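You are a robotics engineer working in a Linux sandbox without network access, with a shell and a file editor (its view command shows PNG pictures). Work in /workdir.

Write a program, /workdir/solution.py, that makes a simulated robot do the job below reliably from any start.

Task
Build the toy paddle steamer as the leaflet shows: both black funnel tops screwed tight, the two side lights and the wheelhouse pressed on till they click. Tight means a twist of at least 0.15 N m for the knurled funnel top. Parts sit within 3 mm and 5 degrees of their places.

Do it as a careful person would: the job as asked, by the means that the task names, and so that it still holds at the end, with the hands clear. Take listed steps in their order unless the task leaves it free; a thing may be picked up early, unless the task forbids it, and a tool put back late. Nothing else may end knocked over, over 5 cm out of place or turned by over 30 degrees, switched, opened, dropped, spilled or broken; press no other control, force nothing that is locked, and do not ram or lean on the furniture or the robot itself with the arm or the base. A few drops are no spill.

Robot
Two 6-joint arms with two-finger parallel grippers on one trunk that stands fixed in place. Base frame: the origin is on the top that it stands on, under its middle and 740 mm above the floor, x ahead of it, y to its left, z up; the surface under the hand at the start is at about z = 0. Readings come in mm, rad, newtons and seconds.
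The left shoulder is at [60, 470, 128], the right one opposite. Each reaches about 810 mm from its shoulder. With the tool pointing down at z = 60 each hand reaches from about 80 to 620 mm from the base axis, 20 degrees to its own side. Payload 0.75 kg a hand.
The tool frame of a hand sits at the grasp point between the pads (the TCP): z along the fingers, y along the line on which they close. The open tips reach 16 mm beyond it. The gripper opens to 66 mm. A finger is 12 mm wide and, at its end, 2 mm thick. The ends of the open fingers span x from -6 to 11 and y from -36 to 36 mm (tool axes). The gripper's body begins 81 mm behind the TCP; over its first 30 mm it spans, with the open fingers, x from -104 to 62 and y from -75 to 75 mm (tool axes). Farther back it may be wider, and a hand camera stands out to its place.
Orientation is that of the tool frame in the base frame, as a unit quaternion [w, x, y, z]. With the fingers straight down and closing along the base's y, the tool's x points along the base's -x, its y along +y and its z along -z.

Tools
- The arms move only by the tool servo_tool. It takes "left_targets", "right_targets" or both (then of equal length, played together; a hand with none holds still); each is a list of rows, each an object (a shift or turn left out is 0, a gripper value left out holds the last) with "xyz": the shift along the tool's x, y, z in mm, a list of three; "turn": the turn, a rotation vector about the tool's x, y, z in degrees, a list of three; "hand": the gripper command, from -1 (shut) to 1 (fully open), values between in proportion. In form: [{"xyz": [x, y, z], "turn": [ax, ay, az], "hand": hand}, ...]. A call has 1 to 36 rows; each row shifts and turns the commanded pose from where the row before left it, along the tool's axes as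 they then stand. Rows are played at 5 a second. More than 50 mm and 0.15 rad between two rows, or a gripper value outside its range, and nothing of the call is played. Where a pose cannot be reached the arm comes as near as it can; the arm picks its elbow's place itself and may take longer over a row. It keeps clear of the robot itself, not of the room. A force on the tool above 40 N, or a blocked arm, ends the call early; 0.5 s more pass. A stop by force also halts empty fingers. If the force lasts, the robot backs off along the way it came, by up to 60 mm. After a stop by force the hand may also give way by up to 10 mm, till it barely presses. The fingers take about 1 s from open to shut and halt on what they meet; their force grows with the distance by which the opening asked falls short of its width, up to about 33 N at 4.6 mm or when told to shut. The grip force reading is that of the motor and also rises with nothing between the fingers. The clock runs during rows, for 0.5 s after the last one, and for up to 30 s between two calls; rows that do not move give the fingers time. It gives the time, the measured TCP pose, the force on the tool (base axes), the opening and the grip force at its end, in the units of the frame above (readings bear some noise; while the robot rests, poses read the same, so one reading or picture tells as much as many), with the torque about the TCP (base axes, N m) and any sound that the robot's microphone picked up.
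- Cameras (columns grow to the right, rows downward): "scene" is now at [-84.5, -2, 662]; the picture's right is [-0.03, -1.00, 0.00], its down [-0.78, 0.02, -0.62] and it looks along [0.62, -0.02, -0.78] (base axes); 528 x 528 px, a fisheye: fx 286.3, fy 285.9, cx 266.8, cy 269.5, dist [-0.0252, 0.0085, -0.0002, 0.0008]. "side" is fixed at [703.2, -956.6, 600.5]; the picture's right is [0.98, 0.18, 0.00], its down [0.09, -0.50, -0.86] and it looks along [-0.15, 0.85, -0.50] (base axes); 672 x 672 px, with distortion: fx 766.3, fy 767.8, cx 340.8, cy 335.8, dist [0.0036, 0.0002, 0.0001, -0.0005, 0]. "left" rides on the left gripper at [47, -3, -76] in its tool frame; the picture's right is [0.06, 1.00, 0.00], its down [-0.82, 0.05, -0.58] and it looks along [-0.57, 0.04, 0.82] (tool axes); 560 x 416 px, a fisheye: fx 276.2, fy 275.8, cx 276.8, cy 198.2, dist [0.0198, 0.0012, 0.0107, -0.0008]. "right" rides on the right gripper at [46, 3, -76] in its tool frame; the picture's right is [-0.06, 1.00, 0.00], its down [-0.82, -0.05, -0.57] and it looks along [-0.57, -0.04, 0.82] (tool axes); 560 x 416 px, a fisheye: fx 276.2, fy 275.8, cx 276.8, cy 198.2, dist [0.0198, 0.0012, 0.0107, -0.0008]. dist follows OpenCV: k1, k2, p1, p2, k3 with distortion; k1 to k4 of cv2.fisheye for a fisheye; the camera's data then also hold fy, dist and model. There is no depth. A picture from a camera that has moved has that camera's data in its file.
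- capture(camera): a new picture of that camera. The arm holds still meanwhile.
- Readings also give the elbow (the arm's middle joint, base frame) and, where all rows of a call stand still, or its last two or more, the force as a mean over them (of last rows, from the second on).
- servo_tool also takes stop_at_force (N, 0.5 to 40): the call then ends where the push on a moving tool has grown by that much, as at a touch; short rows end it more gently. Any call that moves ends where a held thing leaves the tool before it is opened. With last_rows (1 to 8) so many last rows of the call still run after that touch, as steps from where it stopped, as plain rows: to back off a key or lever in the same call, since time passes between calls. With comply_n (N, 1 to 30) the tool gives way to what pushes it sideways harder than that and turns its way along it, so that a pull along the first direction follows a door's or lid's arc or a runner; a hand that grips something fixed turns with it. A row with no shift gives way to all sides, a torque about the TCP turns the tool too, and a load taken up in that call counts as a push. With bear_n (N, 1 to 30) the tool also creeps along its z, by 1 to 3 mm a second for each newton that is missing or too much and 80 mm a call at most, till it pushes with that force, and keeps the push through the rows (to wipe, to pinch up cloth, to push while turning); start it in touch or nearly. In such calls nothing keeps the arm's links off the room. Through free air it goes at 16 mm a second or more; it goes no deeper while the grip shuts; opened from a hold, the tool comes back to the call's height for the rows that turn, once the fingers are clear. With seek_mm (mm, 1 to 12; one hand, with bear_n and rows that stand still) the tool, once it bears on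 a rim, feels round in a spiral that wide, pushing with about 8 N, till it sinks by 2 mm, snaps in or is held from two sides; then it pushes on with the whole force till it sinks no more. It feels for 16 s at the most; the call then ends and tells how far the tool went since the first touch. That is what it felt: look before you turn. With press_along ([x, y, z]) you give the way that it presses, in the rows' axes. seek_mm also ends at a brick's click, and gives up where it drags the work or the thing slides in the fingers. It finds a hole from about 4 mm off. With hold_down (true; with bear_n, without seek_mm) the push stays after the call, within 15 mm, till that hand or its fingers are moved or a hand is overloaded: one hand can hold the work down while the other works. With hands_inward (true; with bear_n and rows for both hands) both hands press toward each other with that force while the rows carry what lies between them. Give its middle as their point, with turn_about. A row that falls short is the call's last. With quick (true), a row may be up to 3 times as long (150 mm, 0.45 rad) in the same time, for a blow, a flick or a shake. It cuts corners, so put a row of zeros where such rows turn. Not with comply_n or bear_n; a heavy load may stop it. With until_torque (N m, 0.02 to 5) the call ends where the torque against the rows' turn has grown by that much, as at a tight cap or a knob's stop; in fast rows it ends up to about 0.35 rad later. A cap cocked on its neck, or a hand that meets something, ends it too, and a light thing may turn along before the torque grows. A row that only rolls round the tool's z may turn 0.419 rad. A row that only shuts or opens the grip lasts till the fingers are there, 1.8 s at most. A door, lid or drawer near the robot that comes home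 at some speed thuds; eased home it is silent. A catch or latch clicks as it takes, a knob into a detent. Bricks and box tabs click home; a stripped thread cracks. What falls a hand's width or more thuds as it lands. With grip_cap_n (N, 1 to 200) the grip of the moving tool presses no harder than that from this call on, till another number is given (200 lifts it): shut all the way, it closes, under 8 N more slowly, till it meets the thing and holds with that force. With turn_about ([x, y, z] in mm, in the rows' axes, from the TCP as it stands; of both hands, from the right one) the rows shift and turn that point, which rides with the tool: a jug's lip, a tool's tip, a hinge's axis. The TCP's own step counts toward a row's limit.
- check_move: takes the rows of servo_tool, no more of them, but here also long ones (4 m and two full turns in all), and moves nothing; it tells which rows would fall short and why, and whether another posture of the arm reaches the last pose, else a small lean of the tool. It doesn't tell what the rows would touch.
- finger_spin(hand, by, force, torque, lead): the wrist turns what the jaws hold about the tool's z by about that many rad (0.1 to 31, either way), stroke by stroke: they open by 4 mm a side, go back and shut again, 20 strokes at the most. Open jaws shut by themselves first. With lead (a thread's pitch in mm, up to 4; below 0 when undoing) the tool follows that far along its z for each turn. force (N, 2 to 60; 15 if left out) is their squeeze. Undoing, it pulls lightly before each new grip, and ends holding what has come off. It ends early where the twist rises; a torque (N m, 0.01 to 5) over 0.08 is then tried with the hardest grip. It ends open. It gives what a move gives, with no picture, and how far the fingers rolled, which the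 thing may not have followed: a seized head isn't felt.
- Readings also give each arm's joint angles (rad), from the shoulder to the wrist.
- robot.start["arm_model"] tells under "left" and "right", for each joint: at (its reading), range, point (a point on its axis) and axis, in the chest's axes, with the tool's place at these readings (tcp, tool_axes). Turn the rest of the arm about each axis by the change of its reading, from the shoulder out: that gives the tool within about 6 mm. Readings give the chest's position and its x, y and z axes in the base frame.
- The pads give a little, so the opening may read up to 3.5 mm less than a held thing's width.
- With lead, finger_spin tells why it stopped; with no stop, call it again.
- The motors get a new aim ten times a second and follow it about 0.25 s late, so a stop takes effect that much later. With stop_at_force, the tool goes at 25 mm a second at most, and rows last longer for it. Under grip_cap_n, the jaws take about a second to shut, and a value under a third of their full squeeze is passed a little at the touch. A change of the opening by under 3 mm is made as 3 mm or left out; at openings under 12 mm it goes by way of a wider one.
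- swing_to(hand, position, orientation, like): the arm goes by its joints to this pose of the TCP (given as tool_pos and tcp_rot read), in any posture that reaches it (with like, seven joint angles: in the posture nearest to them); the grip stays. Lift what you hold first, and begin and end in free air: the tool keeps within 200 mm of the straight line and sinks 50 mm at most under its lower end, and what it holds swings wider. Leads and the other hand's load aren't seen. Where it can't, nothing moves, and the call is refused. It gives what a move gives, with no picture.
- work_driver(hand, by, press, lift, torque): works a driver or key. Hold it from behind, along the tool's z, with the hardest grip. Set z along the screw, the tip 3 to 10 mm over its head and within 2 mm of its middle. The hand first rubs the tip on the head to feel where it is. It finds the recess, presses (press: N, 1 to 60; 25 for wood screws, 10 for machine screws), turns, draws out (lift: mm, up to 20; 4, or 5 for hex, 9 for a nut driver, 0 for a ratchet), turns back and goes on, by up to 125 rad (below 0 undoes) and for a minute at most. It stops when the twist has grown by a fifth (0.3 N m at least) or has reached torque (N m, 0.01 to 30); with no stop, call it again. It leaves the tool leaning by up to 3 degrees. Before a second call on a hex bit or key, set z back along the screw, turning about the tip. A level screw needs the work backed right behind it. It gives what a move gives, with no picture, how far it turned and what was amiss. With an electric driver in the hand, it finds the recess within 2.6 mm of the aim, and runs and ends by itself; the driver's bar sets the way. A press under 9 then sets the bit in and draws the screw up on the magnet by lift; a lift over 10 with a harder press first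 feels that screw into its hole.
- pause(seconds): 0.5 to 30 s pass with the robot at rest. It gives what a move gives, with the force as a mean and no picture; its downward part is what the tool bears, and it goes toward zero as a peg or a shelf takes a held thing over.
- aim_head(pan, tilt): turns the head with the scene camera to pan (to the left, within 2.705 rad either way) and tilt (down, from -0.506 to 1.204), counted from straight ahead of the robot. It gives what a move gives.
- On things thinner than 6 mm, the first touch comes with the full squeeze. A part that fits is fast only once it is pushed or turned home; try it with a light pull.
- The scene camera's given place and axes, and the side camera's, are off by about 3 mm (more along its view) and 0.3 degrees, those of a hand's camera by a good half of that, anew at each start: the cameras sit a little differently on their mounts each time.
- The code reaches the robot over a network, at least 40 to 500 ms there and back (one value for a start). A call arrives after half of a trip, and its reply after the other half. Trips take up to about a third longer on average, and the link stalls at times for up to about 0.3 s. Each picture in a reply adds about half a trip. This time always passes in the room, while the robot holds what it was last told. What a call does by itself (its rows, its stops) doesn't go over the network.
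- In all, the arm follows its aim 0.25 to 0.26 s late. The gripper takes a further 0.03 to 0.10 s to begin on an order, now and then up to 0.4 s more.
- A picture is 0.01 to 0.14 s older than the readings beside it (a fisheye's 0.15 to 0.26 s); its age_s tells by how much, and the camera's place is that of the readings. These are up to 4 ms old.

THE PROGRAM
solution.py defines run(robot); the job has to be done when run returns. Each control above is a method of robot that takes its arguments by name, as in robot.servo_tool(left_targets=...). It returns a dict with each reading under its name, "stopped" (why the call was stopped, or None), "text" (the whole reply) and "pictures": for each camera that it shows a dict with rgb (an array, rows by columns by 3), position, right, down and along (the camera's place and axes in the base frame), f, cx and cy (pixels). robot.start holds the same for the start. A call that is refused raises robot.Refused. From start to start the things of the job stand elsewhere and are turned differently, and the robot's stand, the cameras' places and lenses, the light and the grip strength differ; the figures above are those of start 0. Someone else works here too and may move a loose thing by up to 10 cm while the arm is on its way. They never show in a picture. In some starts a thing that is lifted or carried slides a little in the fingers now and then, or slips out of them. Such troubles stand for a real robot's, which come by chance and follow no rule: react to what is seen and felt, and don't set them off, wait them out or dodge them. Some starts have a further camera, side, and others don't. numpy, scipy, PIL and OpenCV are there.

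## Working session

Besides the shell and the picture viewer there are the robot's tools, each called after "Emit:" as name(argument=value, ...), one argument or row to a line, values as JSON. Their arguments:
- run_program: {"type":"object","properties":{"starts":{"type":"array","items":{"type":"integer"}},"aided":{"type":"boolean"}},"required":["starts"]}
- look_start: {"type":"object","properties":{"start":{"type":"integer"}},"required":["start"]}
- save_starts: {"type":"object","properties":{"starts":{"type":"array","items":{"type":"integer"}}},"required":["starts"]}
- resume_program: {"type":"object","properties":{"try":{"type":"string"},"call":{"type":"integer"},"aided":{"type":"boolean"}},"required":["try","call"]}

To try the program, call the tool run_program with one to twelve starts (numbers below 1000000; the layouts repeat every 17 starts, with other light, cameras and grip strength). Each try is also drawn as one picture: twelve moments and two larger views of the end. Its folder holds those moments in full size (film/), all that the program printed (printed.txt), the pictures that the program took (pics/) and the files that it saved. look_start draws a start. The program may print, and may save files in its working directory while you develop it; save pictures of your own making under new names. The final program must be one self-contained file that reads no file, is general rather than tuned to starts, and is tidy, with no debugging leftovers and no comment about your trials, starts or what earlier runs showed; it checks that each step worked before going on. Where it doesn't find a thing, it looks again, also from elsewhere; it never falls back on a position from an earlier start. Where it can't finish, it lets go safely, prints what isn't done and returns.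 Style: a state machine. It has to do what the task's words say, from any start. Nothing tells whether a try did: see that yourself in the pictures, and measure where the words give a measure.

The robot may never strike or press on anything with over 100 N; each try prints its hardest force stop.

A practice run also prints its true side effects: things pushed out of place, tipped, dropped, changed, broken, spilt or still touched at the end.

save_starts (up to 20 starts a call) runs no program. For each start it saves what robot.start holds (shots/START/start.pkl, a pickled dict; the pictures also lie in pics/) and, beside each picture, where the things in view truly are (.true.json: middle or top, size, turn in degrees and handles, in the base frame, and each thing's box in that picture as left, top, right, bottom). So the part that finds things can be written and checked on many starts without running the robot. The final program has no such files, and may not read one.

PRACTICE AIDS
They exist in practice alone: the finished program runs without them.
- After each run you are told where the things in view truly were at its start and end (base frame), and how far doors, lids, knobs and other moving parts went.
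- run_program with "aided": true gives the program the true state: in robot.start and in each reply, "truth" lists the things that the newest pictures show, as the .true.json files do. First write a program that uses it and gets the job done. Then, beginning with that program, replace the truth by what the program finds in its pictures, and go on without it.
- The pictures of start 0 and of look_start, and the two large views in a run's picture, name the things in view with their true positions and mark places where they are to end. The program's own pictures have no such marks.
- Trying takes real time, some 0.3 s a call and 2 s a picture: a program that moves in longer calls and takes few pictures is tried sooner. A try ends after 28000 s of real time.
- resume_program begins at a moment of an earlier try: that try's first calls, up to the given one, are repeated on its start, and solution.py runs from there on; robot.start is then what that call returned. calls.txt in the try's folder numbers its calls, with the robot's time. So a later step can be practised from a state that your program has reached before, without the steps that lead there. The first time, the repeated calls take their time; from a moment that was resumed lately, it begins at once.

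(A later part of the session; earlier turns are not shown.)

```bash
cd /workdir; ls; wc -l src/*.py; cat src/j_plan.py
```

```text
old
pics
runs
shots
solution.py
src
start0
w
   118 src/a_math.py
   137 src/b_colour.py
   208 src/c_shape.py
    87 src/d_edges.py
   189 src/e_parts.py
   104 src/f_belief.py
   172 src/g_arm.py
   338 src/h_see.py
    91 src/i_world.py
   261 src/j_plan.py
   156 src/k_harbour.py
   186 src/l_drive.py
   536 src/m_job.py
  2583 total


# ---------------------------------------------------------------------------
# Planning: postures, paths, grips and places to set things down
# ---------------------------------------------------------------------------

HAND_RADII = BALLS[:, 3] + np.interp(-BALLS[:, 2], (-5, 80), (0, 4))
BODY_RADII = np.r_[HAND_RADII, LINK_RADII]
PARKED = solve(pose((300, 0, 110)) @ DOWN)
LIFT, DRAW_IN = np.array([0, -1, 0, 0, 1, 0]), np.array([0, -1, 1, 0, 0, 0])
ASCENTS, DETOURS = (0, 35, 70, 110, 160), np.array([(0, 0), (0.15, 0), (0, 0.35), (0.2, 0.5), (0.4, 0.8)])
SPARE_TO_TAKE, SPARE_TO_LEAVE = 10.0, 8.0
WORST_COST, RESTAGING_COST, BRUSHING_COST = 9.0, 3.5, 100.0
RAKE = 30.0


def opened(width, spare):
    return np.minimum(width + spare, FULL_OPENING)


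def awkwardness(arm, q, care=0):
    """How little the arm likes these postures; infinite where it cannot take them.

    Work that needs care is best done upright, with no load on the soft roll joint of the forearm.
    """
    lean = np.arccos(np.clip(-chain(q + arm.joints.offset)[6][..., 2, 2], -1, 1))
    cost = ((np.maximum(0.8 - q[..., 2], 0) / 0.25) ** 2 + (0.6 + care) * q[..., 3] ** 2 + (q[..., 5] / 3) ** 2
            + (np.maximum(0.7 - q[..., 4], 0) / 0.3) ** 2 + (np.maximum(q[..., 4] - 1.9, 0) / 0.15) ** 2
            + (np.maximum(np.abs(q[..., 5]) - 2.6, 0) / 0.2) ** 2 + (1.8 + care / 2) * lean ** 2
            + (np.maximum(220 - wrist_reach(q), 0) / 35) ** 2)
    return np.where(arm.leeway(q) > 0, cost, np.inf)


def crowding(gap):
    """The cost of the gaps that the balls of a hand leave; no move is planned that would brush against something."""
    graze = np.maximum(0.8 - gap.min(-1), 0)
    cost = np.minimum(0.25 * np.exp(-np.maximum(gap, 0) / 2.5).sum(-1), 4) + 3 * graze + BRUSHING_COST * (graze > 2)
    return np.where(graze < 4.5, cost, np.inf)


def densely(corners, spacing=7.0):
    """Postures along straight lines between the corners, about so many mm apart."""
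    legs = [np.linspace(a, b, 2 + int(norm((b - a) * (600, 600, 400, 250, 250, 120)) / spacing))[1:]
            for a, b in zip(corners, corners[1:])]
    return np.vstack([corners[0]] + legs)


def ascent(arm, q, height):
    """Postures that raise the tool straight up, and lean it outward where the arm would not reach."""
    T = arm.frames(q)[2]
    axis = unit(np.cross(T[:3, 3] - arm.shoulder[:3, 3], UP))
    heights, leans = np.meshgrid(np.linspace(0, height, 1 + int(np.ceil(height / 15))), np.arange(0, 1, 0.02), indexing="ij")
    options = arm.angles(nudged(T, np.concatenate([heights[..., None] * UP, leans[..., None] * axis], -1)))
    able = options[..., 2] > min(0.7, q[2]) - 0.01
    postures = options[np.arange(len(options)), able.argmax(1)]
    return np.vstack([q, postures[(arm.leeway(postures) > 0) & able.any(1)]])


class Carry:
    """How to take a thing, and where to set it down on the way if it cannot go straight to its seat."""

    def __init__(self, arm, thing, costs, onward, stop=None):
        total = costs + onward
        same, number = np.unravel_index(total.argmin(), total.shape)
        self.arm, self.thing, self.stop, self.cost = arm, thing, stop, total.min()
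        self.grip, self.width = thing.kind.same[same] @ thing.kind.grips[number], thing.kind.widths[number]


class Planner:
    """Chooses the cheapest moves; when restless, as after a failure, it blurs the costs to find others."""

    def __init__(self, world):
        self.world = world
        self.restless, self.random = 0, np.random.default_rng(0)

    def balls(self, arm, q, opening):
        return np.concatenate([apply(arm.frames(q)[2], hand_centres(opening)), arm.link_centres(q)], -2)

    def gaps(self, centres, radii, placed, most=12.0):
        return np.minimum(gaps(placed, centres, radii, most), centres[..., 2] - radii)

    def rate(self, arm, stages, widths, spare, placed, care=0):
        """The cost of each of many moves through the stages; they grip at the first, and look from the last."""
        q = arm.angles(np.array(stages))
        cost = awkwardness(arm, q, care).max(0)
        able = cost < WORST_COST
        q, widths = q[:, able], np.broadcast_to(widths, cost.shape)[able]
        centres = np.concatenate([self.balls(arm, q, opened(widths, spare)), self.balls(arm, q[:1], widths)])
        cost[able] += crowding(self.gaps(centres, BODY_RADII, placed).min(0))
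        sight = apply(stages[-1][able], np.linspace(arm.mount[:3, 3], TIP, 10)[:-1])
        cost[able] += 0.2 * (12 - np.maximum(gaps(placed, sight, 0, 12.0).min(-1), 0))
        return np.where(able, cost + self.restless * self.random.random(cost.shape) ** 0.3, np.inf)

    def rate_visits(self, arm, thing, tools, widths, spare, rise, care):
        """The cost of backing off from each tool pose, and of rising from it."""
        stages = [tools, backed(tools, 20), backed(tools, thing.kind.hover), raised(tools, rise / 2), raised(tools, rise)]
        return self.rate(arm, stages, widths, spare, self.world.placed(thing), care)

    def grip_costs(self, arm, thing, T, spare, rise, care=0, tilt=np.eye(4)):
        """The costs of a thing's grips when it is at a pose, for each of its poses that look the same."""
        kind = thing.kind
        own = gaps([(kind.shape, np.eye(4))], apply(kind.grips, hand_centres(opened(kind.widths, spare))), HAND_RADII)
        tools = (T @ kind.same @ tilt)[:, None] @ kind.grips
        costs = self.rate_visits(arm, thing, tools, kind.widths, spare, rise, care)
        return costs + np.where(own.min(1) > 1, kind.dislikes / 2, np.inf)

    def rise(self, thing):
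        """How far a thing has to be lifted to be clear of whatever it lies in."""
        heights = np.arange(0, 150, 5.0)
        points = apply(raised(thing.pose(), heights), thing.kind.probes)
        near = gaps(self.world.placed(thing), points, 0).min(1) < 9
        return max(25.0, heights[near].max(initial=0) + 5)

    def seat_costs(self, arm, step):
        """The least cost of seating a step's part, for each of its grips."""
        thing, seat = self.world.things[step.part], self.world.seat(step)
        costs = np.min([self.grip_costs(arm, thing, raised(seat, drop), SPARE_TO_LEAVE, step.slide + 12 - drop, step.care).min(0)
                        + drop / 8 for drop in {0, step.drop / 2, step.drop}], 0)
        return np.where((thing.kind.grips[:, 2, 2] < -0.999) | (step.fastening != SCREWED), costs, np.inf)

    def stops(self, thing):
        """Poses in which a thing could be set down for a new grip, near either arm and between them.

        They keep well within the table, which is at least as wide as the arms' feet are apart.
        """
        x, y = grid(np.arange(330, 620, 20), np.arange(-520, 521, 20))
        reach = np.array([np.hypot(x - arm.shoulder[0, 3], y - arm.shoulder[1, 3]) for arm in self.world.arms])
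        way = np.hypot(x - thing.pose()[0, 3], y - thing.pose()[1, 3])
        found = []
        for rest in thing.kind.rests:
            for yaw in [0] if thing.kind.round and rest[2, 2] > 0.5 else rad(np.arange(0, 360, 45)):
                poses = pose(np.c_[x, y, 0 * x]) @ turn(2, yaw) @ rest
                probes = thing.kind.probes[::1 + len(thing.kind.probes) // 25]
                room = gaps(self.world.placed(thing), apply(poses, probes), 0, 60.0).min(1)
                for unhandy in (*np.abs(reach - 400), reach.max(0)):
                    cost = np.where(room > 20, 0.3 * unhandy + 0.05 * way - room, np.inf)
                    found += [poses[cost.argmin()]] * bool(cost.min() < np.inf)
        return found

    def carry(self, step):
        """The first leg of the cheapest way to bring a step's part to its seat; None if there is none."""
        arms, thing = self.world.arms, self.world.things[step.part]
        here = [self.grip_costs(arm, thing, thing.pose(), SPARE_TO_TAKE, self.rise(thing)) for arm in arms]
        seat = np.array([self.seat_costs(arm, step) for arm in arms])
        options = [Carry(arm, thing, here[n], seat[n]) for n, arm in enumerate(arms)]
        stands_alone = thing.kind != MAST and thing.parent is None
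        if min(option.cost for option in options) > RESTAGING_COST + 1 and seat.min() < BRUSHING_COST and stands_alone:
            stops = self.stops(thing)
            leaving = np.array([[np.min([self.grip_costs(arm, thing, stop, SPARE_TO_LEAVE, 25, 0, tilt).min(0) + cost
                                         for tilt, cost in thing.kind.landings(stop)], 0) for arm in arms] for stop in stops])
            taking = np.array([[self.grip_costs(arm, thing, stop, SPARE_TO_TAKE, 25).min(0) for arm in arms] for stop in stops])
            onward = (taking + seat).min((1, 2))
            onward = np.minimum(onward, ((taking[:, None] + leaving).min((2, 3)) + onward).min(1) + RESTAGING_COST)
            options += [Carry(arm, thing, here[n], leaving[k, n] + onward[k] + RESTAGING_COST, stop)
                        for k, stop in enumerate(stops) for n, arm in enumerate(arms)]
        best = min(options, key=lambda option: option.cost)
        return best if best.cost < BRUSHING_COST else None

    def raking(self, thing):
        """An arm, and two tool poses between which the shut fingertips sweep a thing out into the open."""
        placed = self.world.placed(thing)
        points, middle = (apply(thing.pose(), own) for own in (thing.kind.probes, thing.kind.shape.centre))
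        bearing, swing, lean, bite = grid(rad(np.arange(0, 360, 20)), rad([-30, 0, 30]), rad(np.arange(0, 56, 9)), (2, 5, 9))
        ways = turn(2, bearing)[:, :3, 0]
        behind = ((middle - points) @ ways.T).max(0)[:, None] + 8
        tips = middle - behind * ways + np.outer(points[:, 2].max() - middle[2] - bite, UP)
        room = gaps(placed, apply(pose(np.multiply.outer((0.2, 0.5, 1), RAKE * ways) + 2 * UP), points), 0, 30.0).min(-1)
        best = BRUSHING_COST, None, None, None
        for arm in self.world.arms:
            out = middle - arm.shoulder[:3, 3]
            starts = pose(tips) @ turn(2, heading(out) + swing) @ turn(1, -lean) @ DOWN @ pose(-TIP - (4, 0, 0))
            halfway, ends = (pose(share * (behind + RAKE) * ways) @ starts for share in (0.5, 1))
            cost = self.rate(arm, [starts, raised(starts, 35)], 0, 0, self.world.placed())
            cost += self.rate(arm, [halfway, ends], 0, 0, placed)
            cost += np.where(room.min(0) > -1, 2 * ways @ unit(out) - room[1:].sum(0) / 6 - bite / 2, np.inf)
            if cost.min() < best[0]:
                best = cost.min(), arm, starts[cost.argmin()], ends[cost.argmin()]
        return best[1:]

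    def placings(self, arm, goals, rise, care):
        """Of goals for the held thing, each a pose, a tilt from it and a cost, the few that suit the hand best."""
        thing = arm.held
        options = [(T @ same, tilt, cost) for T, tilt, cost in goals for same in thing.kind.same]
        poses, tilts, costs = map(np.array, zip(*options))
        costs = costs + self.rate_visits(arm, thing, poses @ tilts @ inverse(thing.local), arm.width, SPARE_TO_LEAVE, rise, care)
        return [(poses[k], tilts[k]) for k in np.argsort(costs)[:6] if costs[k] < np.inf]

    def viewpoint(self, point, distance, tried=(), arms=None):
        """An arm and a tool pose for a clear look at a point, unlike the camera places already tried."""
        best = np.inf, None, None
        placed = self.world.placed()
        for arm in arms or self.world.arms:
            swing, lean, far = grid(rad(np.arange(-60, 61, 20)), rad(np.arange(0, 56, 9)), distance * np.array([1, 1.3]))
            azimuth = heading(point - arm.shoulder[:3, 3]) + swing
            tools = backed(pose(point) @ turn(2, azimuth) @ turn(1, -lean) @ DOWN, far)
            q = arm.angles(tools)
            eyes = (tools @ arm.camera.local)[:, :3, 3]
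            cost = awkwardness(arm, q) + far / distance + np.where(eyes[:, 0] > 150, 0, np.inf)
            cost += np.where(self.gaps(self.balls(arm, q, FULL_OPENING), BODY_RADII, placed, 25.0).min(1) > 20, 0, np.inf)
            for eye in tried:
                cost += 4 * np.exp(-(np.linalg.norm(eyes - eye, axis=1) / 70) ** 2)
            for k in np.flatnonzero(cost < np.inf):
                sight = point - eyes[k]
                cost[k] += 3 * (Hits(placed, eyes[k], unit(sight)[None]).depth[0] < norm(sight) - 40)
            if cost.min() < best[0]:
                best = cost.min(), arm, tools[cost.argmin()]
        return best[1:]

    def peek(self, arm, over):
        """A tool pose near one over the boat, from which the held part hides less of the boat."""
        world, thing = self.world, arm.held
        shift, spin = grid(np.arange(-80, 81, 20.0), np.arange(-0.9, 1, 0.3))
        twists = np.c_[np.outer(shift, world.hull.pose()[:3, 1]), np.outer(spin, UP)]
        stages = [nudged(over, share * twists) for share in (0.5, 1)]
        placed = world.placed(thing)
        cost = 0.3 * self.rate(arm, stages, arm.width, 0, placed) + np.abs(shift) / 150 + np.abs(spin) / 3
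        room = gaps(placed, apply(np.array(stages) @ thing.local, thing.kind.probes), 0).min((0, 2))
        points = apply(inverse(stages[-1] @ arm.mount) @ world.hull.pose(), HULL.probes)
        rays = unit(points).reshape(-1, 3)
        near = [(shape, inverse(arm.camera.pose()) @ T) for shape, T in [thing.placed()] + arm.placed()[-2:]]
        shown = (Hits(near, np.zeros(3), rays).body < 0) & (rays[:, 2] > 0.7) & (np.abs(rays[:, 1]) < 0.62)
        worth = (shown.reshape(len(shift), -1) / (points ** 2).sum(2)).sum(1)
        return stages[-1][np.where(room > 6, cost - np.log(worth + 1e-6), np.inf).argmin()]

    def path(self, arm, goal, opening):
        """Postures, one for each row, that take an arm and its load to a goal; slow where it is tight."""
        world = self.world
        load = [arm.held] if arm.held else []
        placed = world.placed(*load) + world.other(arm).placed()
        floor = 40 if world.things["mast"].found else 100
        radii = np.r_[BODY_RADII, np.full(sum(len(thing.kind.probes) for thing in load), 2.0)]
        lowest = np.where(radii > 30, 0, radii + floor)
        best = -np.inf, None
        for up, down, detour in sorted(zip(*grid(ASCENTS, ASCENTS, range(len(DETOURS)))), key=lambda k: np.dot(k, (1, 1, 60))):
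            up, down = (densely(ascent(arm, q, height)) for q, height in ((arm.q, up), (goal, down)))
            aside = np.clip(np.array([up[-1], down[-1]]) + DETOURS[detour] @ [LIFT, DRAW_IN], LOWEST - 0.05, HIGHEST)
            q = np.vstack([up, densely([up[-1], *aside, down[-1]]), down[::-1]])
            if wrist_reach(q).min() < min(100, *wrist_reach(q[[0, -1]])):
                continue
            tools = arm.frames(q)[2]
            centres = np.concatenate([self.balls(arm, q, opening)]
                                     + [apply(tools @ thing.local, thing.kind.probes) for thing in load], 1)
            clear = gaps(placed, centres, radii, 60.0).min(1)
            gap = np.minimum(clear, (centres[..., 2] - lowest).min(1))
            steps = np.linalg.norm(np.diff(centres, axis=0), axis=2).max(1)
            way = np.r_[0, np.cumsum(steps)]
            needed = np.minimum(18, np.minimum(gap[0] + 0.15 * way, gap[-1] + 0.15 * (way[-1] - way)) - 2.5)
            upright = np.r_[:len(up), -len(down):0]
            needed[upright] = np.minimum(needed[upright], 4)
            margin = (gap - needed).min()
            if margin > best[0] and clear.min() > min(3, clear[0], clear[-1]) - 2.5:
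                best = margin, q, tools, steps / (9 + 0.6 * np.maximum(gap[1:], 0))
            if best[0] >= 0:
                break
        if best[0] < -12:
            return None
        _, q, tools, rows = best
        turns = np.linalg.norm(rotvec(tools[1:, :3, :3] @ np.swapaxes(tools[:-1, :3, :3], 1, 2)), axis=1)
        clock = np.r_[0, np.cumsum(np.maximum(rows, turns / 0.125) + 1e-6)]
        ticks = np.linspace(0, clock[-1], 2 + int(clock[-1]))[1:]
        return np.array([np.interp(ticks, clock, angles) for angles in q.T]).T
```

```bash
cd /workdir; cat src/m_job.py
```

```text
# ---------------------------------------------------------------------------
# The job: a state machine whose states are methods, each returning the next
# ---------------------------------------------------------------------------

HEAD_AIMS = [(0, 0.85), (0.45, 0.8), (-0.45, 0.8), (0, 1.1)]
MOST_TRIES, MOST_TOWS, MOST_STROKES, MOST_LOOKS, MOST_SETBACKS, MOST_LENIENCE = 10, 4, 9, 40, 40, 0.12
PITCH, STROKE, AXLE = 2.0, 2.6, np.array([0, 0, 10.0])
PRESSES = (6, 11, 16, 20, 24, 28, 31)
PECKS = [(0, 0), (0, 0), (1.5, 0), (-1.5, 0), (0, 1.5), (0, -1.5)]


class Job:
    def __init__(self, robot):
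        self.robot = robot
        self.world = World(robot.start)
        self.planner = Planner(self.world)
        self.drives = {arm: Drive(robot, self.world, arm) for arm in self.world.arms}
        self.todo = list(STEPS)
        self.tries = self.tows = self.strokes = self.setbacks = 0
        self.carry = self.course = self.lifted_from = self.fit = None
        self.fast = False
        self.eyes = []

    def run(self, state):
        while state:
            try:
                state = state()
            except Setback:
                state = self.recover

    @property
    def step(self):
        return self.todo[0]

    @property
    def part(self):
        return self.world.things[self.step.part]

    @property
    def arm(self):
        return self.carry.arm

    @property
    def drive(self):
        return self.drives[self.arm]

    # Moving and looking

    def go(self, arm, goal, opening=None):
        """Takes an arm to a posture, after parking the other one."""
        if goal is not PARKED:
            self.park(self.world.other(arm))
        path = self.planner.path(arm, goal, max(arm.width, opening or 0))
        if path is None:
            raise NoPath("no free path")
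        self.drives[arm].travel(path, opening)

    def park(self, arm):
        if norm(arm.q - PARKED) > 0.2:
            self.go(arm, PARKED)

    def go_to(self, arm, T, opening=None):
        self.go(arm, arm.angles(T), opening)

    def look(self, arm):
        self.drives[arm].call("pause", seconds=0.5)
        view = self.world.view(arm.name, self.robot.capture(camera=arm.name)["pictures"][arm.name])
        view.take_stock(arm)
        return view

    def look_at(self, point, distance):
        """Looks at a point with an empty hand, from somewhere else than the last times."""
        arm, T = self.planner.viewpoint(point, distance, self.eyes)
        if arm is None:
            return None
        self.eyes.append((T @ arm.camera.local)[:3, 3])
        try:
            self.go_to(arm, T, FULL_OPENING)
        except Setback:
            return None
        return self.look(arm)

    def look_around(self):
        """Parks the arms, and looks from the head for the hull and the furniture."""
        world = self.world
        wanted = [thing for thing in world.things.values() if thing.kind in FURNITURE + (HULL,)]
        for arm in world.arms:
            self.park(arm)
        drive = self.drives[world.arms[0]]
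        for pan, tilt in HEAD_AIMS:
            drive.call("aim_head", pan=pan, tilt=tilt)
            drive.call("pause", seconds=0.5)
            view = world.view("scene", self.robot.capture(camera="scene")["pictures"]["scene"])
            view.follow_all(wanted)
            world.hull.found = view.saw(world.hull)
            view.discover(wanted)
            if not world.hull.found and world.hull.pose()[:3, 3].any():
                view.hunt(world.hull)
            if all(thing.found for thing in wanted):
                break

    def search(self, wanted):
        """Looks over the table, nearest first to where the things should be, till they are all found."""
        world = self.world
        x, y = grid(np.arange(230, 680, 110), np.arange(-680, 681, 170))
        spots = np.c_[x, y, np.full(len(x), 10.0)]
        spots = spots[gaps([thing.placed() for thing in world.known() if thing.kind in (EASEL, BIN)], spots, 0) > 15]
        visited, looks = np.zeros((0, 3)), dict.fromkeys(wanted, 0)
        while len(visited) < MOST_LOOKS and not all(thing.found for thing in wanted):
            thing = min(wanted, key=lambda thing: (thing.found, looks[thing] // 4))
            thing.lenience = min(thing.lenience + 0.015, MOST_LENIENCE)
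            looks[thing] += 1
            likely = world.likely_place(thing)
            choices = np.vstack([likely, spots])
            visits = (np.linalg.norm(choices[:, None] - visited, axis=2) < 50).sum(1)
            visited = np.vstack([visited, choices[(np.linalg.norm(choices - likely, axis=1) + 90 * visits ** 2).argmin()]])
            self.look_at(visited[-1], 170 + 0.8 * thing.kind.shape.radius)

    # States

    def survey(self):
        """Lifts the hands aside, and finds everything on the table."""
        for arm, drive in self.drives.items():
            path = densely([arm.q, arm.q + 0.3 * LIFT, PARKED + 0.15 * LIFT, PARKED], 45)[1:]
            drive.travel(np.minimum(path, HIGHEST), FULL_OPENING)
            drive.fix_aim()
        self.look_around()
        if not self.world.things["easel"].found:
            return self.finish
        self.search([thing for thing in self.world.things.values() if thing.kind not in FURNITURE])
        return self.choose

    def choose(self):
        """Takes up the leaflet's next step, moving the hull first if it lies badly."""
        world = self.world
        if not self.todo or self.tries >= MOST_TRIES:
            return self.finish
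        self.tries += 1
        self.planner.restless = np.clip(self.tries - 3, 0, 3)
        self.part.lenience = min(0.04 * (self.tries - 1), MOST_LENIENCE)
        if not world.hull.found:
            self.look_around()
        self.search([world.hull, self.part])
        if not (world.hull.found and self.part.found):
            return self.finish
        if self.tows < MOST_TOWS:
            self.carry, self.course = Harbour(world).plan(self.planner, self.todo)
            if self.carry:
                return self.tow
        return self.inspect

    def tow(self):
        """Carries the hull along its course."""
        arm, drive, hull = self.arm, self.drive, self.world.hull
        self.tows, self.tries = self.tows + 1, self.tries - 1
        self.grasp()
        hold = inverse(arm.tool.pose()) @ hull.pose()
        hull.put(arm.tool, hold, sigmas(1, 0.01))
        tools, height = self.course @ inverse(hold), self.course[0, 2, 3]
        try:
            drive.slide(raised(arm.tool.pose(), height), 4)
            drive.settle(tools[0], 2, tries=2)
            drive.travel(densely([arm.q, *arm.angles(tools[1:])], 14)[1:])
            drive.settle(raised(tools[-1], min(height, 30) - height), 2, tries=2 * (height > 30))
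            drive.settle(raised(tools[-1], 6 - height), 2, tries=2)
        finally:
            lowered = raised(arm.tool.pose(), -2 - hull.pose()[2, 3])
            hull.put(None, station_poses(station(hull.pose())), sigmas((6, 6, 0.3), (0.003, 0.003, 0.1)))
            drive.slide(lowered, 3, free=False)
        self.let_go()
        self.look(arm)
        return self.choose

    def inspect(self):
        """Has a good look at the part, and plans how to carry it."""
        part = self.part
        view = self.look_at(apply(part.pose(), part.kind.shape.centre), 120 + 0.7 * part.kind.shape.radius)
        if view and part.found:
            view.reconsider(part)
        if not (view and view.saw(part)):
            part.found = part.found and self.tries % 3 != 0
            return self.choose
        self.carry = self.planner.carry(self.step)
        if self.carry:
            return self.take
        seatable = any(self.planner.seat_costs(arm, self.step).min() < BRUSHING_COST for arm in self.world.arms)
        return self.rake if seatable and part.parent is None and part.kind is not MAST and self.tries % 2 == 0 else self.choose

    def rake(self):
        """Sweeps a part that no grip can get at out into the open, with the tips of the shut fingers."""
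        part = self.part
        arm, start, end = self.planner.raking(part)
        if arm is None:
            return self.choose
        drive, before = self.drives[arm], part.pose()
        self.go_to(arm, raised(start, 35), FULL_OPENING)
        missed = self.look(arm).missed(part)
        shift = (part.pose() - before)[:3, 3]
        if missed or norm(shift) > 12:
            return self.choose
        start, end = pose(shift) @ start, pose(shift) @ end
        drive.fingers(0)
        drive.settle(raised(start, 8), 1.2)
        drive.slide(raised(start, -3), 3, free=False)
        drive.slide(raised(end, -3), 4, free=False)
        swept = pose(RAKE * unit((end - start)[:3, 3])) @ part.pose()
        part.put(None, swept, resting_sigmas(part.kind, swept, 10))
        drive.slide(raised(arm.tool.pose(), 35), 5, free=False)
        return self.choose

    def grasp(self):
        """Closes the hand on the thing to be carried, if it is still where it was."""
        arm, drive, carry, thing = self.arm, self.drive, self.carry, self.carry.thing
        planned = thing.pose() @ carry.grip
        self.go_to(arm, backed(planned, thing.kind.hover), FULL_OPENING)
        missed = self.look(arm).missed(thing)
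        twist = difference(thing.pose() @ carry.grip, planned)
        if missed or norm(twist[:3]) > 12 or norm(twist[3:]) > 0.2:
            raise Setback("the thing is not where it was")
        target = thing.pose() @ carry.grip
        drive.slide(backed(target, 18), opening=opened(carry.width, SPARE_TO_TAKE))
        drive.settle(backed(target, 18), 1.5)
        drive.slide(target, 5)
        drive.settle(target, 0.9, tries=4)
        if drive.miss(target, TIP) > 3.5:
            raise Setback("the hand does not get to the thing")
        drive.fingers(0)
        if abs(arm.width + 1.5 - carry.width) > 4.5:
            raise Setback("the fingers did not close on the thing")

    def take(self):
        """Picks the part up."""
        arm, part = self.arm, self.part
        rise, tray = self.planner.rise(part), self.world.tray_wall_under(part)
        self.grasp()
        if part.rides_on(self.world.hull):
            return self.wind_back
        hold = inverse(arm.tool.pose()) @ part.pose()
        pinch = apply(hold @ self.carry.grip, TIP)
        part.put(arm.tool, pose((0, -pinch[1], 0)) @ hold, sigmas((1, 0.4, 1), 0.025))
        arm.held = part
        self.lifted_from = arm.tool.pose()
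        self.drive.slide(raised(self.lifted_from, rise))
        view = self.check_hold(1)
        if tray and view.left_its_place(tray):
            return self.put_back
        return self.insert if self.carry.stop is None else self.set_down

    def put_back(self):
        """Leaves a part that is stuck fast on its tray where it was; without it the boat cannot be built."""
        print("The", self.step.part, "is stuck on its tray.")
        self.drive.slide(raised(self.lifted_from, -2), 3, free=False)
        self.part.put(None, self.part.pose(), sigmas(2, 0.03))
        self.let_go()
        return self.finish

    def bring(self, goals, rise, care=0):
        """Carries the held part to hang over one of its goals, and returns that goal's pose and tilt."""
        arm = self.arm
        for goal, tilt in self.planner.placings(arm, goals, rise, care):
            with suppress(NoPath):
                self.go_to(arm, raised(goal @ tilt, rise) @ inverse(arm.held.local))
                return goal, tilt
        raise Setback("the part cannot be placed with this grip")

    def check_hold(self, doubt):
        """Looks at the held part, which may have slid down or swung round in the fingers."""
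        arm, part = self.arm, self.arm.held
        if arm.width < self.carry.width - 6:
            raise Setback("the part has left the fingers")
        part.loosen(doubt * sigmas((0.3, 0.1, 0.3), (0.005, 0.03, 0.005)))
        part.loosen(doubt * sigmas((0, 0, 0.6), (0, 0, 0.07 * (part.kind is MAST))), arm.tool.pose()[:3, :3].T)
        return self.look(arm)

    def let_go(self):
        arm = self.arm
        self.drive.fingers(opened(arm.width + 1.5, SPARE_TO_LEAVE))
        arm.held = None
        self.drive.slide(backed(arm.tool.pose(), self.carry.thing.kind.hover), 7)

    def set_down(self):
        """Sets the part down on the table, to take it again with a better grip."""
        arm, part = self.arm, self.part
        stops = [(stop, 2 * RESTAGING_COST) for stop in self.planner.stops(part)]
        stops += [(self.carry.stop, 0)] * (self.carry.stop is not None)
        goal, tilt = self.bring([(stop, tilt, cost + extra) for stop, cost in stops
                                 for tilt, extra in part.kind.landings(stop)], 25)
        self.check_hold(1)
        tool = goal @ tilt @ inverse(part.local)
        self.drive.slide(raised(tool, 5))
        self.drive.settle(raised(tool, 5), 1.5, tries=2)
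        self.drive.slide(raised(tool, -1.5), 3, free=False)
        part.put(None, goal, resting_sigmas(part.kind, goal, 3))
        self.let_go()
        self.look(arm)
        return self.choose

    def insert(self):
        """Lowers the part to its seat; where it lands on a rim, it is lifted and tried a little to one side."""
        drive, step = self.drive, self.step
        seat = self.world.seat(step)
        goals = [(raised(seat, drop), UPRIGHT, drop / 8) for drop in sorted({0, step.drop / 2, step.drop})]
        goal, _ = self.bring(goals, step.slide + 14, step.care)
        drop = goal[2, 3] - seat[2, 3]
        self.fit = inverse(seat) @ raised(goal, -drop)
        end = step.slide - 3 if step.fastening else drop
        rim, drive.heard, self.fast = step.slide, "", False
        for number, peck in enumerate(PECKS):
            self.line_up(rim, peck, 0.3 if number else 1)
            if self.lower(rim, end):
                return {PRESSED: self.press, SCREWED: self.start_thread}.get(step.fastening, self.release)
            rim = min(self.height(), step.slide)
            drive.slide(raised(self.arm.tool.pose(), rim + 6 - self.height()), free=False)
        raise Setback("the part does not go in")

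    def tool_at(self, height):
        """The tool's pose with the held part so far above its seat."""
        return raised(self.world.seat(self.step) @ self.fit, height) @ inverse(self.part.local)

    def height(self):
        return self.part.pose()[2, 3] - self.world.seat(self.step)[2, 3]

    def find_boat(self):
        """Swings a large part aside for a look at the boat that it hides."""
        over = self.tool_at(self.step.slide + 14)
        self.drive.slide(over)
        self.drive.slide(self.planner.peek(self.arm, over), 12)
        seen = self.look(self.arm).saw_boat()
        self.drive.slide(over, 12)
        return seen

    def line_up(self, rim, peck, doubt):
        """Looks and corrects, till the part hangs just over the rim that it has to pass.

        A peck shifts it along the line of sight, where the camera tells least, and across it.
        """
        drive, hidden = self.drive, self.part.kind.large
        seen = hidden and (rim < self.step.slide - 6 or self.find_boat())
        for _ in range(4):
            seen = self.check_hold(doubt).saw_boat() or hidden and seen
            foot, doubt = self.part.local[:3, 3], 0.3
            if not seen or drive.miss(self.tool_at(self.height()), foot) > 25:
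                raise Setback("the boat is not where it was")
            if drive.miss(self.tool_at(rim + 6), foot) < 2.5:
                break
            drive.settle(self.tool_at(max(rim + 6, self.height() - 15)), 1.5, foot, 2)
            drive.settle(self.tool_at(rim + 6), 1.5, foot, 3)
        sight = heading((self.part.pose() - self.arm.camera.pose())[:3, 3])
        target = pose(apply(turn(2, sight), (*peck, 0))) @ self.tool_at(rim + 2.5)
        drive.slide(target)
        drive.settle(target, 0.5, foot)
        if drive.miss(target, foot) > 3:
            raise Setback("the hand does not get to the seat")

    def lower(self, rim, end):
        """Follows the part down to a height; False if it sticks on the way."""
        drive = self.drive
        home = end + np.clip((self.step.slide - end) / 3, 1.5, 3)
        wanted = max(rim - 5, end - 1.5)
        drive.slide(raised(self.arm.tool.pose(), wanted - self.height()), 3, free=False)
        while True:
            if self.height() > max(wanted + 3, end + 1.5):
                drive.push(self.part.pose()[:3, 3], 5)
            if self.height() > max(wanted + 3, home) and not self.coax():
                return False
            if self.height() < home:
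                return True
            wanted = max(end - 1.5, self.height() - np.clip(10 * drive.give(), 6, 20))
            drive.slide(self.tool_at(wanted), 5, free=False)

    def coax(self):
        """Rubs the part about on the rim that it bears on, till it sinks."""
        stuck = self.height()
        for aside in (0, 5, -5, -5, 5):
            self.drive.rub(self.part.pose()[:3, 3], aside)
            if self.height() < stuck - 1.5:
                return True
        return False

    def bear_down(self):
        """Leans on the part, harder and harder, till it clicks or the hand slides past it."""
        drive, part = self.drive, self.part
        home = raised(self.arm.tool.pose(), -self.height())
        with suppress(Setback):
            for force in PRESSES:
                off = (self.arm.tool.pose() - home)[:3, 3]
                if drive.clicked() or norm(off[:2]) > 5 or off[2] < -2.5:
                    break
                drive.push(part.pose()[:3, 3], force)
        drive.push(part.pose()[:3, 3], 1)
        self.fast = drive.clicked()

    def press(self):
        """Presses the held part on till it clicks."""
        self.bear_down()
        return self.release

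    def thumb(self):
        """Presses a part that stands on its peg without having clicked, with the tips of the shut fingers."""
        arm, drive, part = self.arm, self.drive, self.part
        if self.look(arm).saw(part) and norm((part.pose() - self.world.seat(self.step))[:3, 3]) < 7:
            axes = arm.tool.pose()[:3, :3]
            nail = TIP - (4 * np.clip(10 * axes[2, 0], -1, 1), 0, 0)
            tool = pose(apply(part.pose(), part.kind.shape.high * UP), axes) @ pose(-nail)
            drive.fingers(0)
            drive.slide(raised(tool, 8))
            drive.settle(raised(tool, 5), 0.8, nail)
            drive.slide(raised(tool, -2), 3, free=False)
            self.bear_down()
            drive.slide(backed(arm.tool.pose(), 25), 7)
        return self.verify

    def start_thread(self):
        """Gives the top its first turn; from then on it is a part of the boat."""
        arm, drive, part = self.arm, self.drive, self.part
        drive.push(part.pose()[:3, 3], 5)
        drive.roll(np.clip(STROKE - arm.q[5], 0.1, 1))
        part.put(self.world.hull, raised(self.step.seat, self.height()), sigmas((0.3, 0.3, 1), 0.003))
        arm.held = None
        return self.wind_back

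    def wind_back(self):
        """Opens the fingers, rolls back, and takes the top lightly about its middle."""
        arm, drive, part, hull = self.arm, self.drive, self.part, self.world.hull
        self.strokes += 1
        if self.strokes % MOST_STROKES == 0:
            raise Setback("the top does not get tight")
        drive.push(part.pose()[:3, 3], 0)
        drive.fingers(opened(self.carry.width, SPARE_TO_TAKE))
        drive.roll(-STROKE - 0.1 - arm.q[5])
        drive.roll(0.1)
        hull.loosen(sigmas((1.5, 1.5, 0), (0, 0, 0.02)))
        part.loosen(sigmas((0, 0, 0.7), 0))
        view = self.look(arm)
        target = pose(part.pose()[:3, 3] + 16 * UP) @ turn(2, heading(-arm.tool.pose()[:3, 0])) @ DOWN
        if not (view.saw(part) or view.saw_boat()) or drive.miss(target, AXLE) > 6:
            raise Setback("the top is not between the fingers")
        drive.settle(target, 0.7, AXLE, 4)
        drive.fingers(0, LIGHT_GRIP)
        return self.screw

    def screw(self):
        """Turns the top down by one stroke, in short pieces near its seat, where the light grip slips."""
        arm, drive, part = self.arm, self.drive, self.part
        drive.push(part.pose()[:3, 3], 3)
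        while arm.q[5] < STROKE - 0.2:
            angle = np.clip(min(2 * np.pi * (self.height() - 1.2) / PITCH, STROKE - arm.q[5]), 0.25, 1.3)
            if abs(arm.width + 1 - self.carry.width) > 3:
                raise Setback("the fingers are not on the top")
            if drive.roll(angle) > SNUG_TWIST:
                return self.tighten
            part.local = raised(part.local, -PITCH * angle / (2 * np.pi))
        return self.wind_back

    def tighten(self):
        """Grips the top hard, leans on it so that the boat stays put, and turns it till the twist is enough."""
        drive = self.drive
        drive.fingers(0)
        drive.push(self.part.pose()[:3, 3], 10)
        for _ in range(12):
            twist = drive.roll(0.025)
            if twist > TIGHT_TWIST:
                break
        if twist < TIGHT_TWIST:
            return self.wind_back
        drive.push(self.part.pose()[:3, 3], 0)
        if self.height() > 2.5:
            raise Setback("the top binds above its seat")
        self.fast = True
        return self.release

    def release(self):
        """Lets go of the part at its seat."""
        step = self.step
        self.part.put(self.world.things[step.base], step.seat @ self.fit,
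                      sigmas(0.3, 0.003) if self.fast else sigmas((1, 1, 3), (0.025, 0.025, 0.06)))
        self.world.hull.loosen(sigmas((2, 2, 0), (0, 0, 0.02)))
        self.let_go()
        return self.thumb if step.fastening and not self.fast else self.verify

    def verify(self):
        """Looks whether the part sits right; if it does not, it counts as a loose thing again."""
        world, part, step = self.world, self.part, self.step
        view = self.look(self.arm)
        for _ in range(3):
            shown = view and view.saw(part) and view.saw_boat(part)
            if self.fast if step.fastening else shown and world.seated(step):
                part.put(part.parent, step.seat @ self.fit, sigmas((0.4, 0.4, 0.3), 0.004))
                self.todo.pop(0)
                self.tries = self.tows = self.strokes = 0
                self.eyes = []
                return self.choose
            part.loosen(sigmas((1, 1, 3), 0.03))
            view = self.look_at(apply(part.pose(), part.kind.shape.centre), 110 + 0.5 * part.kind.shape.radius)
        part.put(None, part.pose(), sigmas(2, 0.03))
        part.found = bool(view and view.saw(part))
        return self.choose

    def recover(self):
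        """Gets the hand clear after a setback; a part that it still holds is tried again, or else set down."""
        self.setbacks += 1
        if self.setbacks > MOST_SETBACKS:
            return self.finish
        if self.carry is None:
            return self.choose
        world, arm, part = self.world, self.arm, self.arm.held
        if part and arm.width < self.carry.width - 6:
            part.put(None, part.pose(), 0)
            part.found, arm.held = False, None
        if arm.held is None:
            if arm.width < FULL_OPENING - 1:
                self.let_go()
            return self.choose
        self.tries += 1
        self.drive.slide(raised(arm.tool.pose(), self.planner.rise(part)), 5)
        if not self.look(arm).saw_boat():
            self.look_around()
        return self.insert if self.carry.stop is None and self.tries % 3 and world.hull.found else self.set_down

    def finish(self):
        """Sets down what is still held, takes the hands away, and tells what is left undone."""
        if self.carry and self.arm.held:
            with suppress(Setback):
                self.set_down()
        for arm in self.world.arms:
            with suppress(Setback):
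                self.park(arm)
        if self.todo:
            print("Not done:", ", ".join(step.part for step in self.todo))


def run(robot):
    job = Job(robot)
    job.run(job.survey)
```

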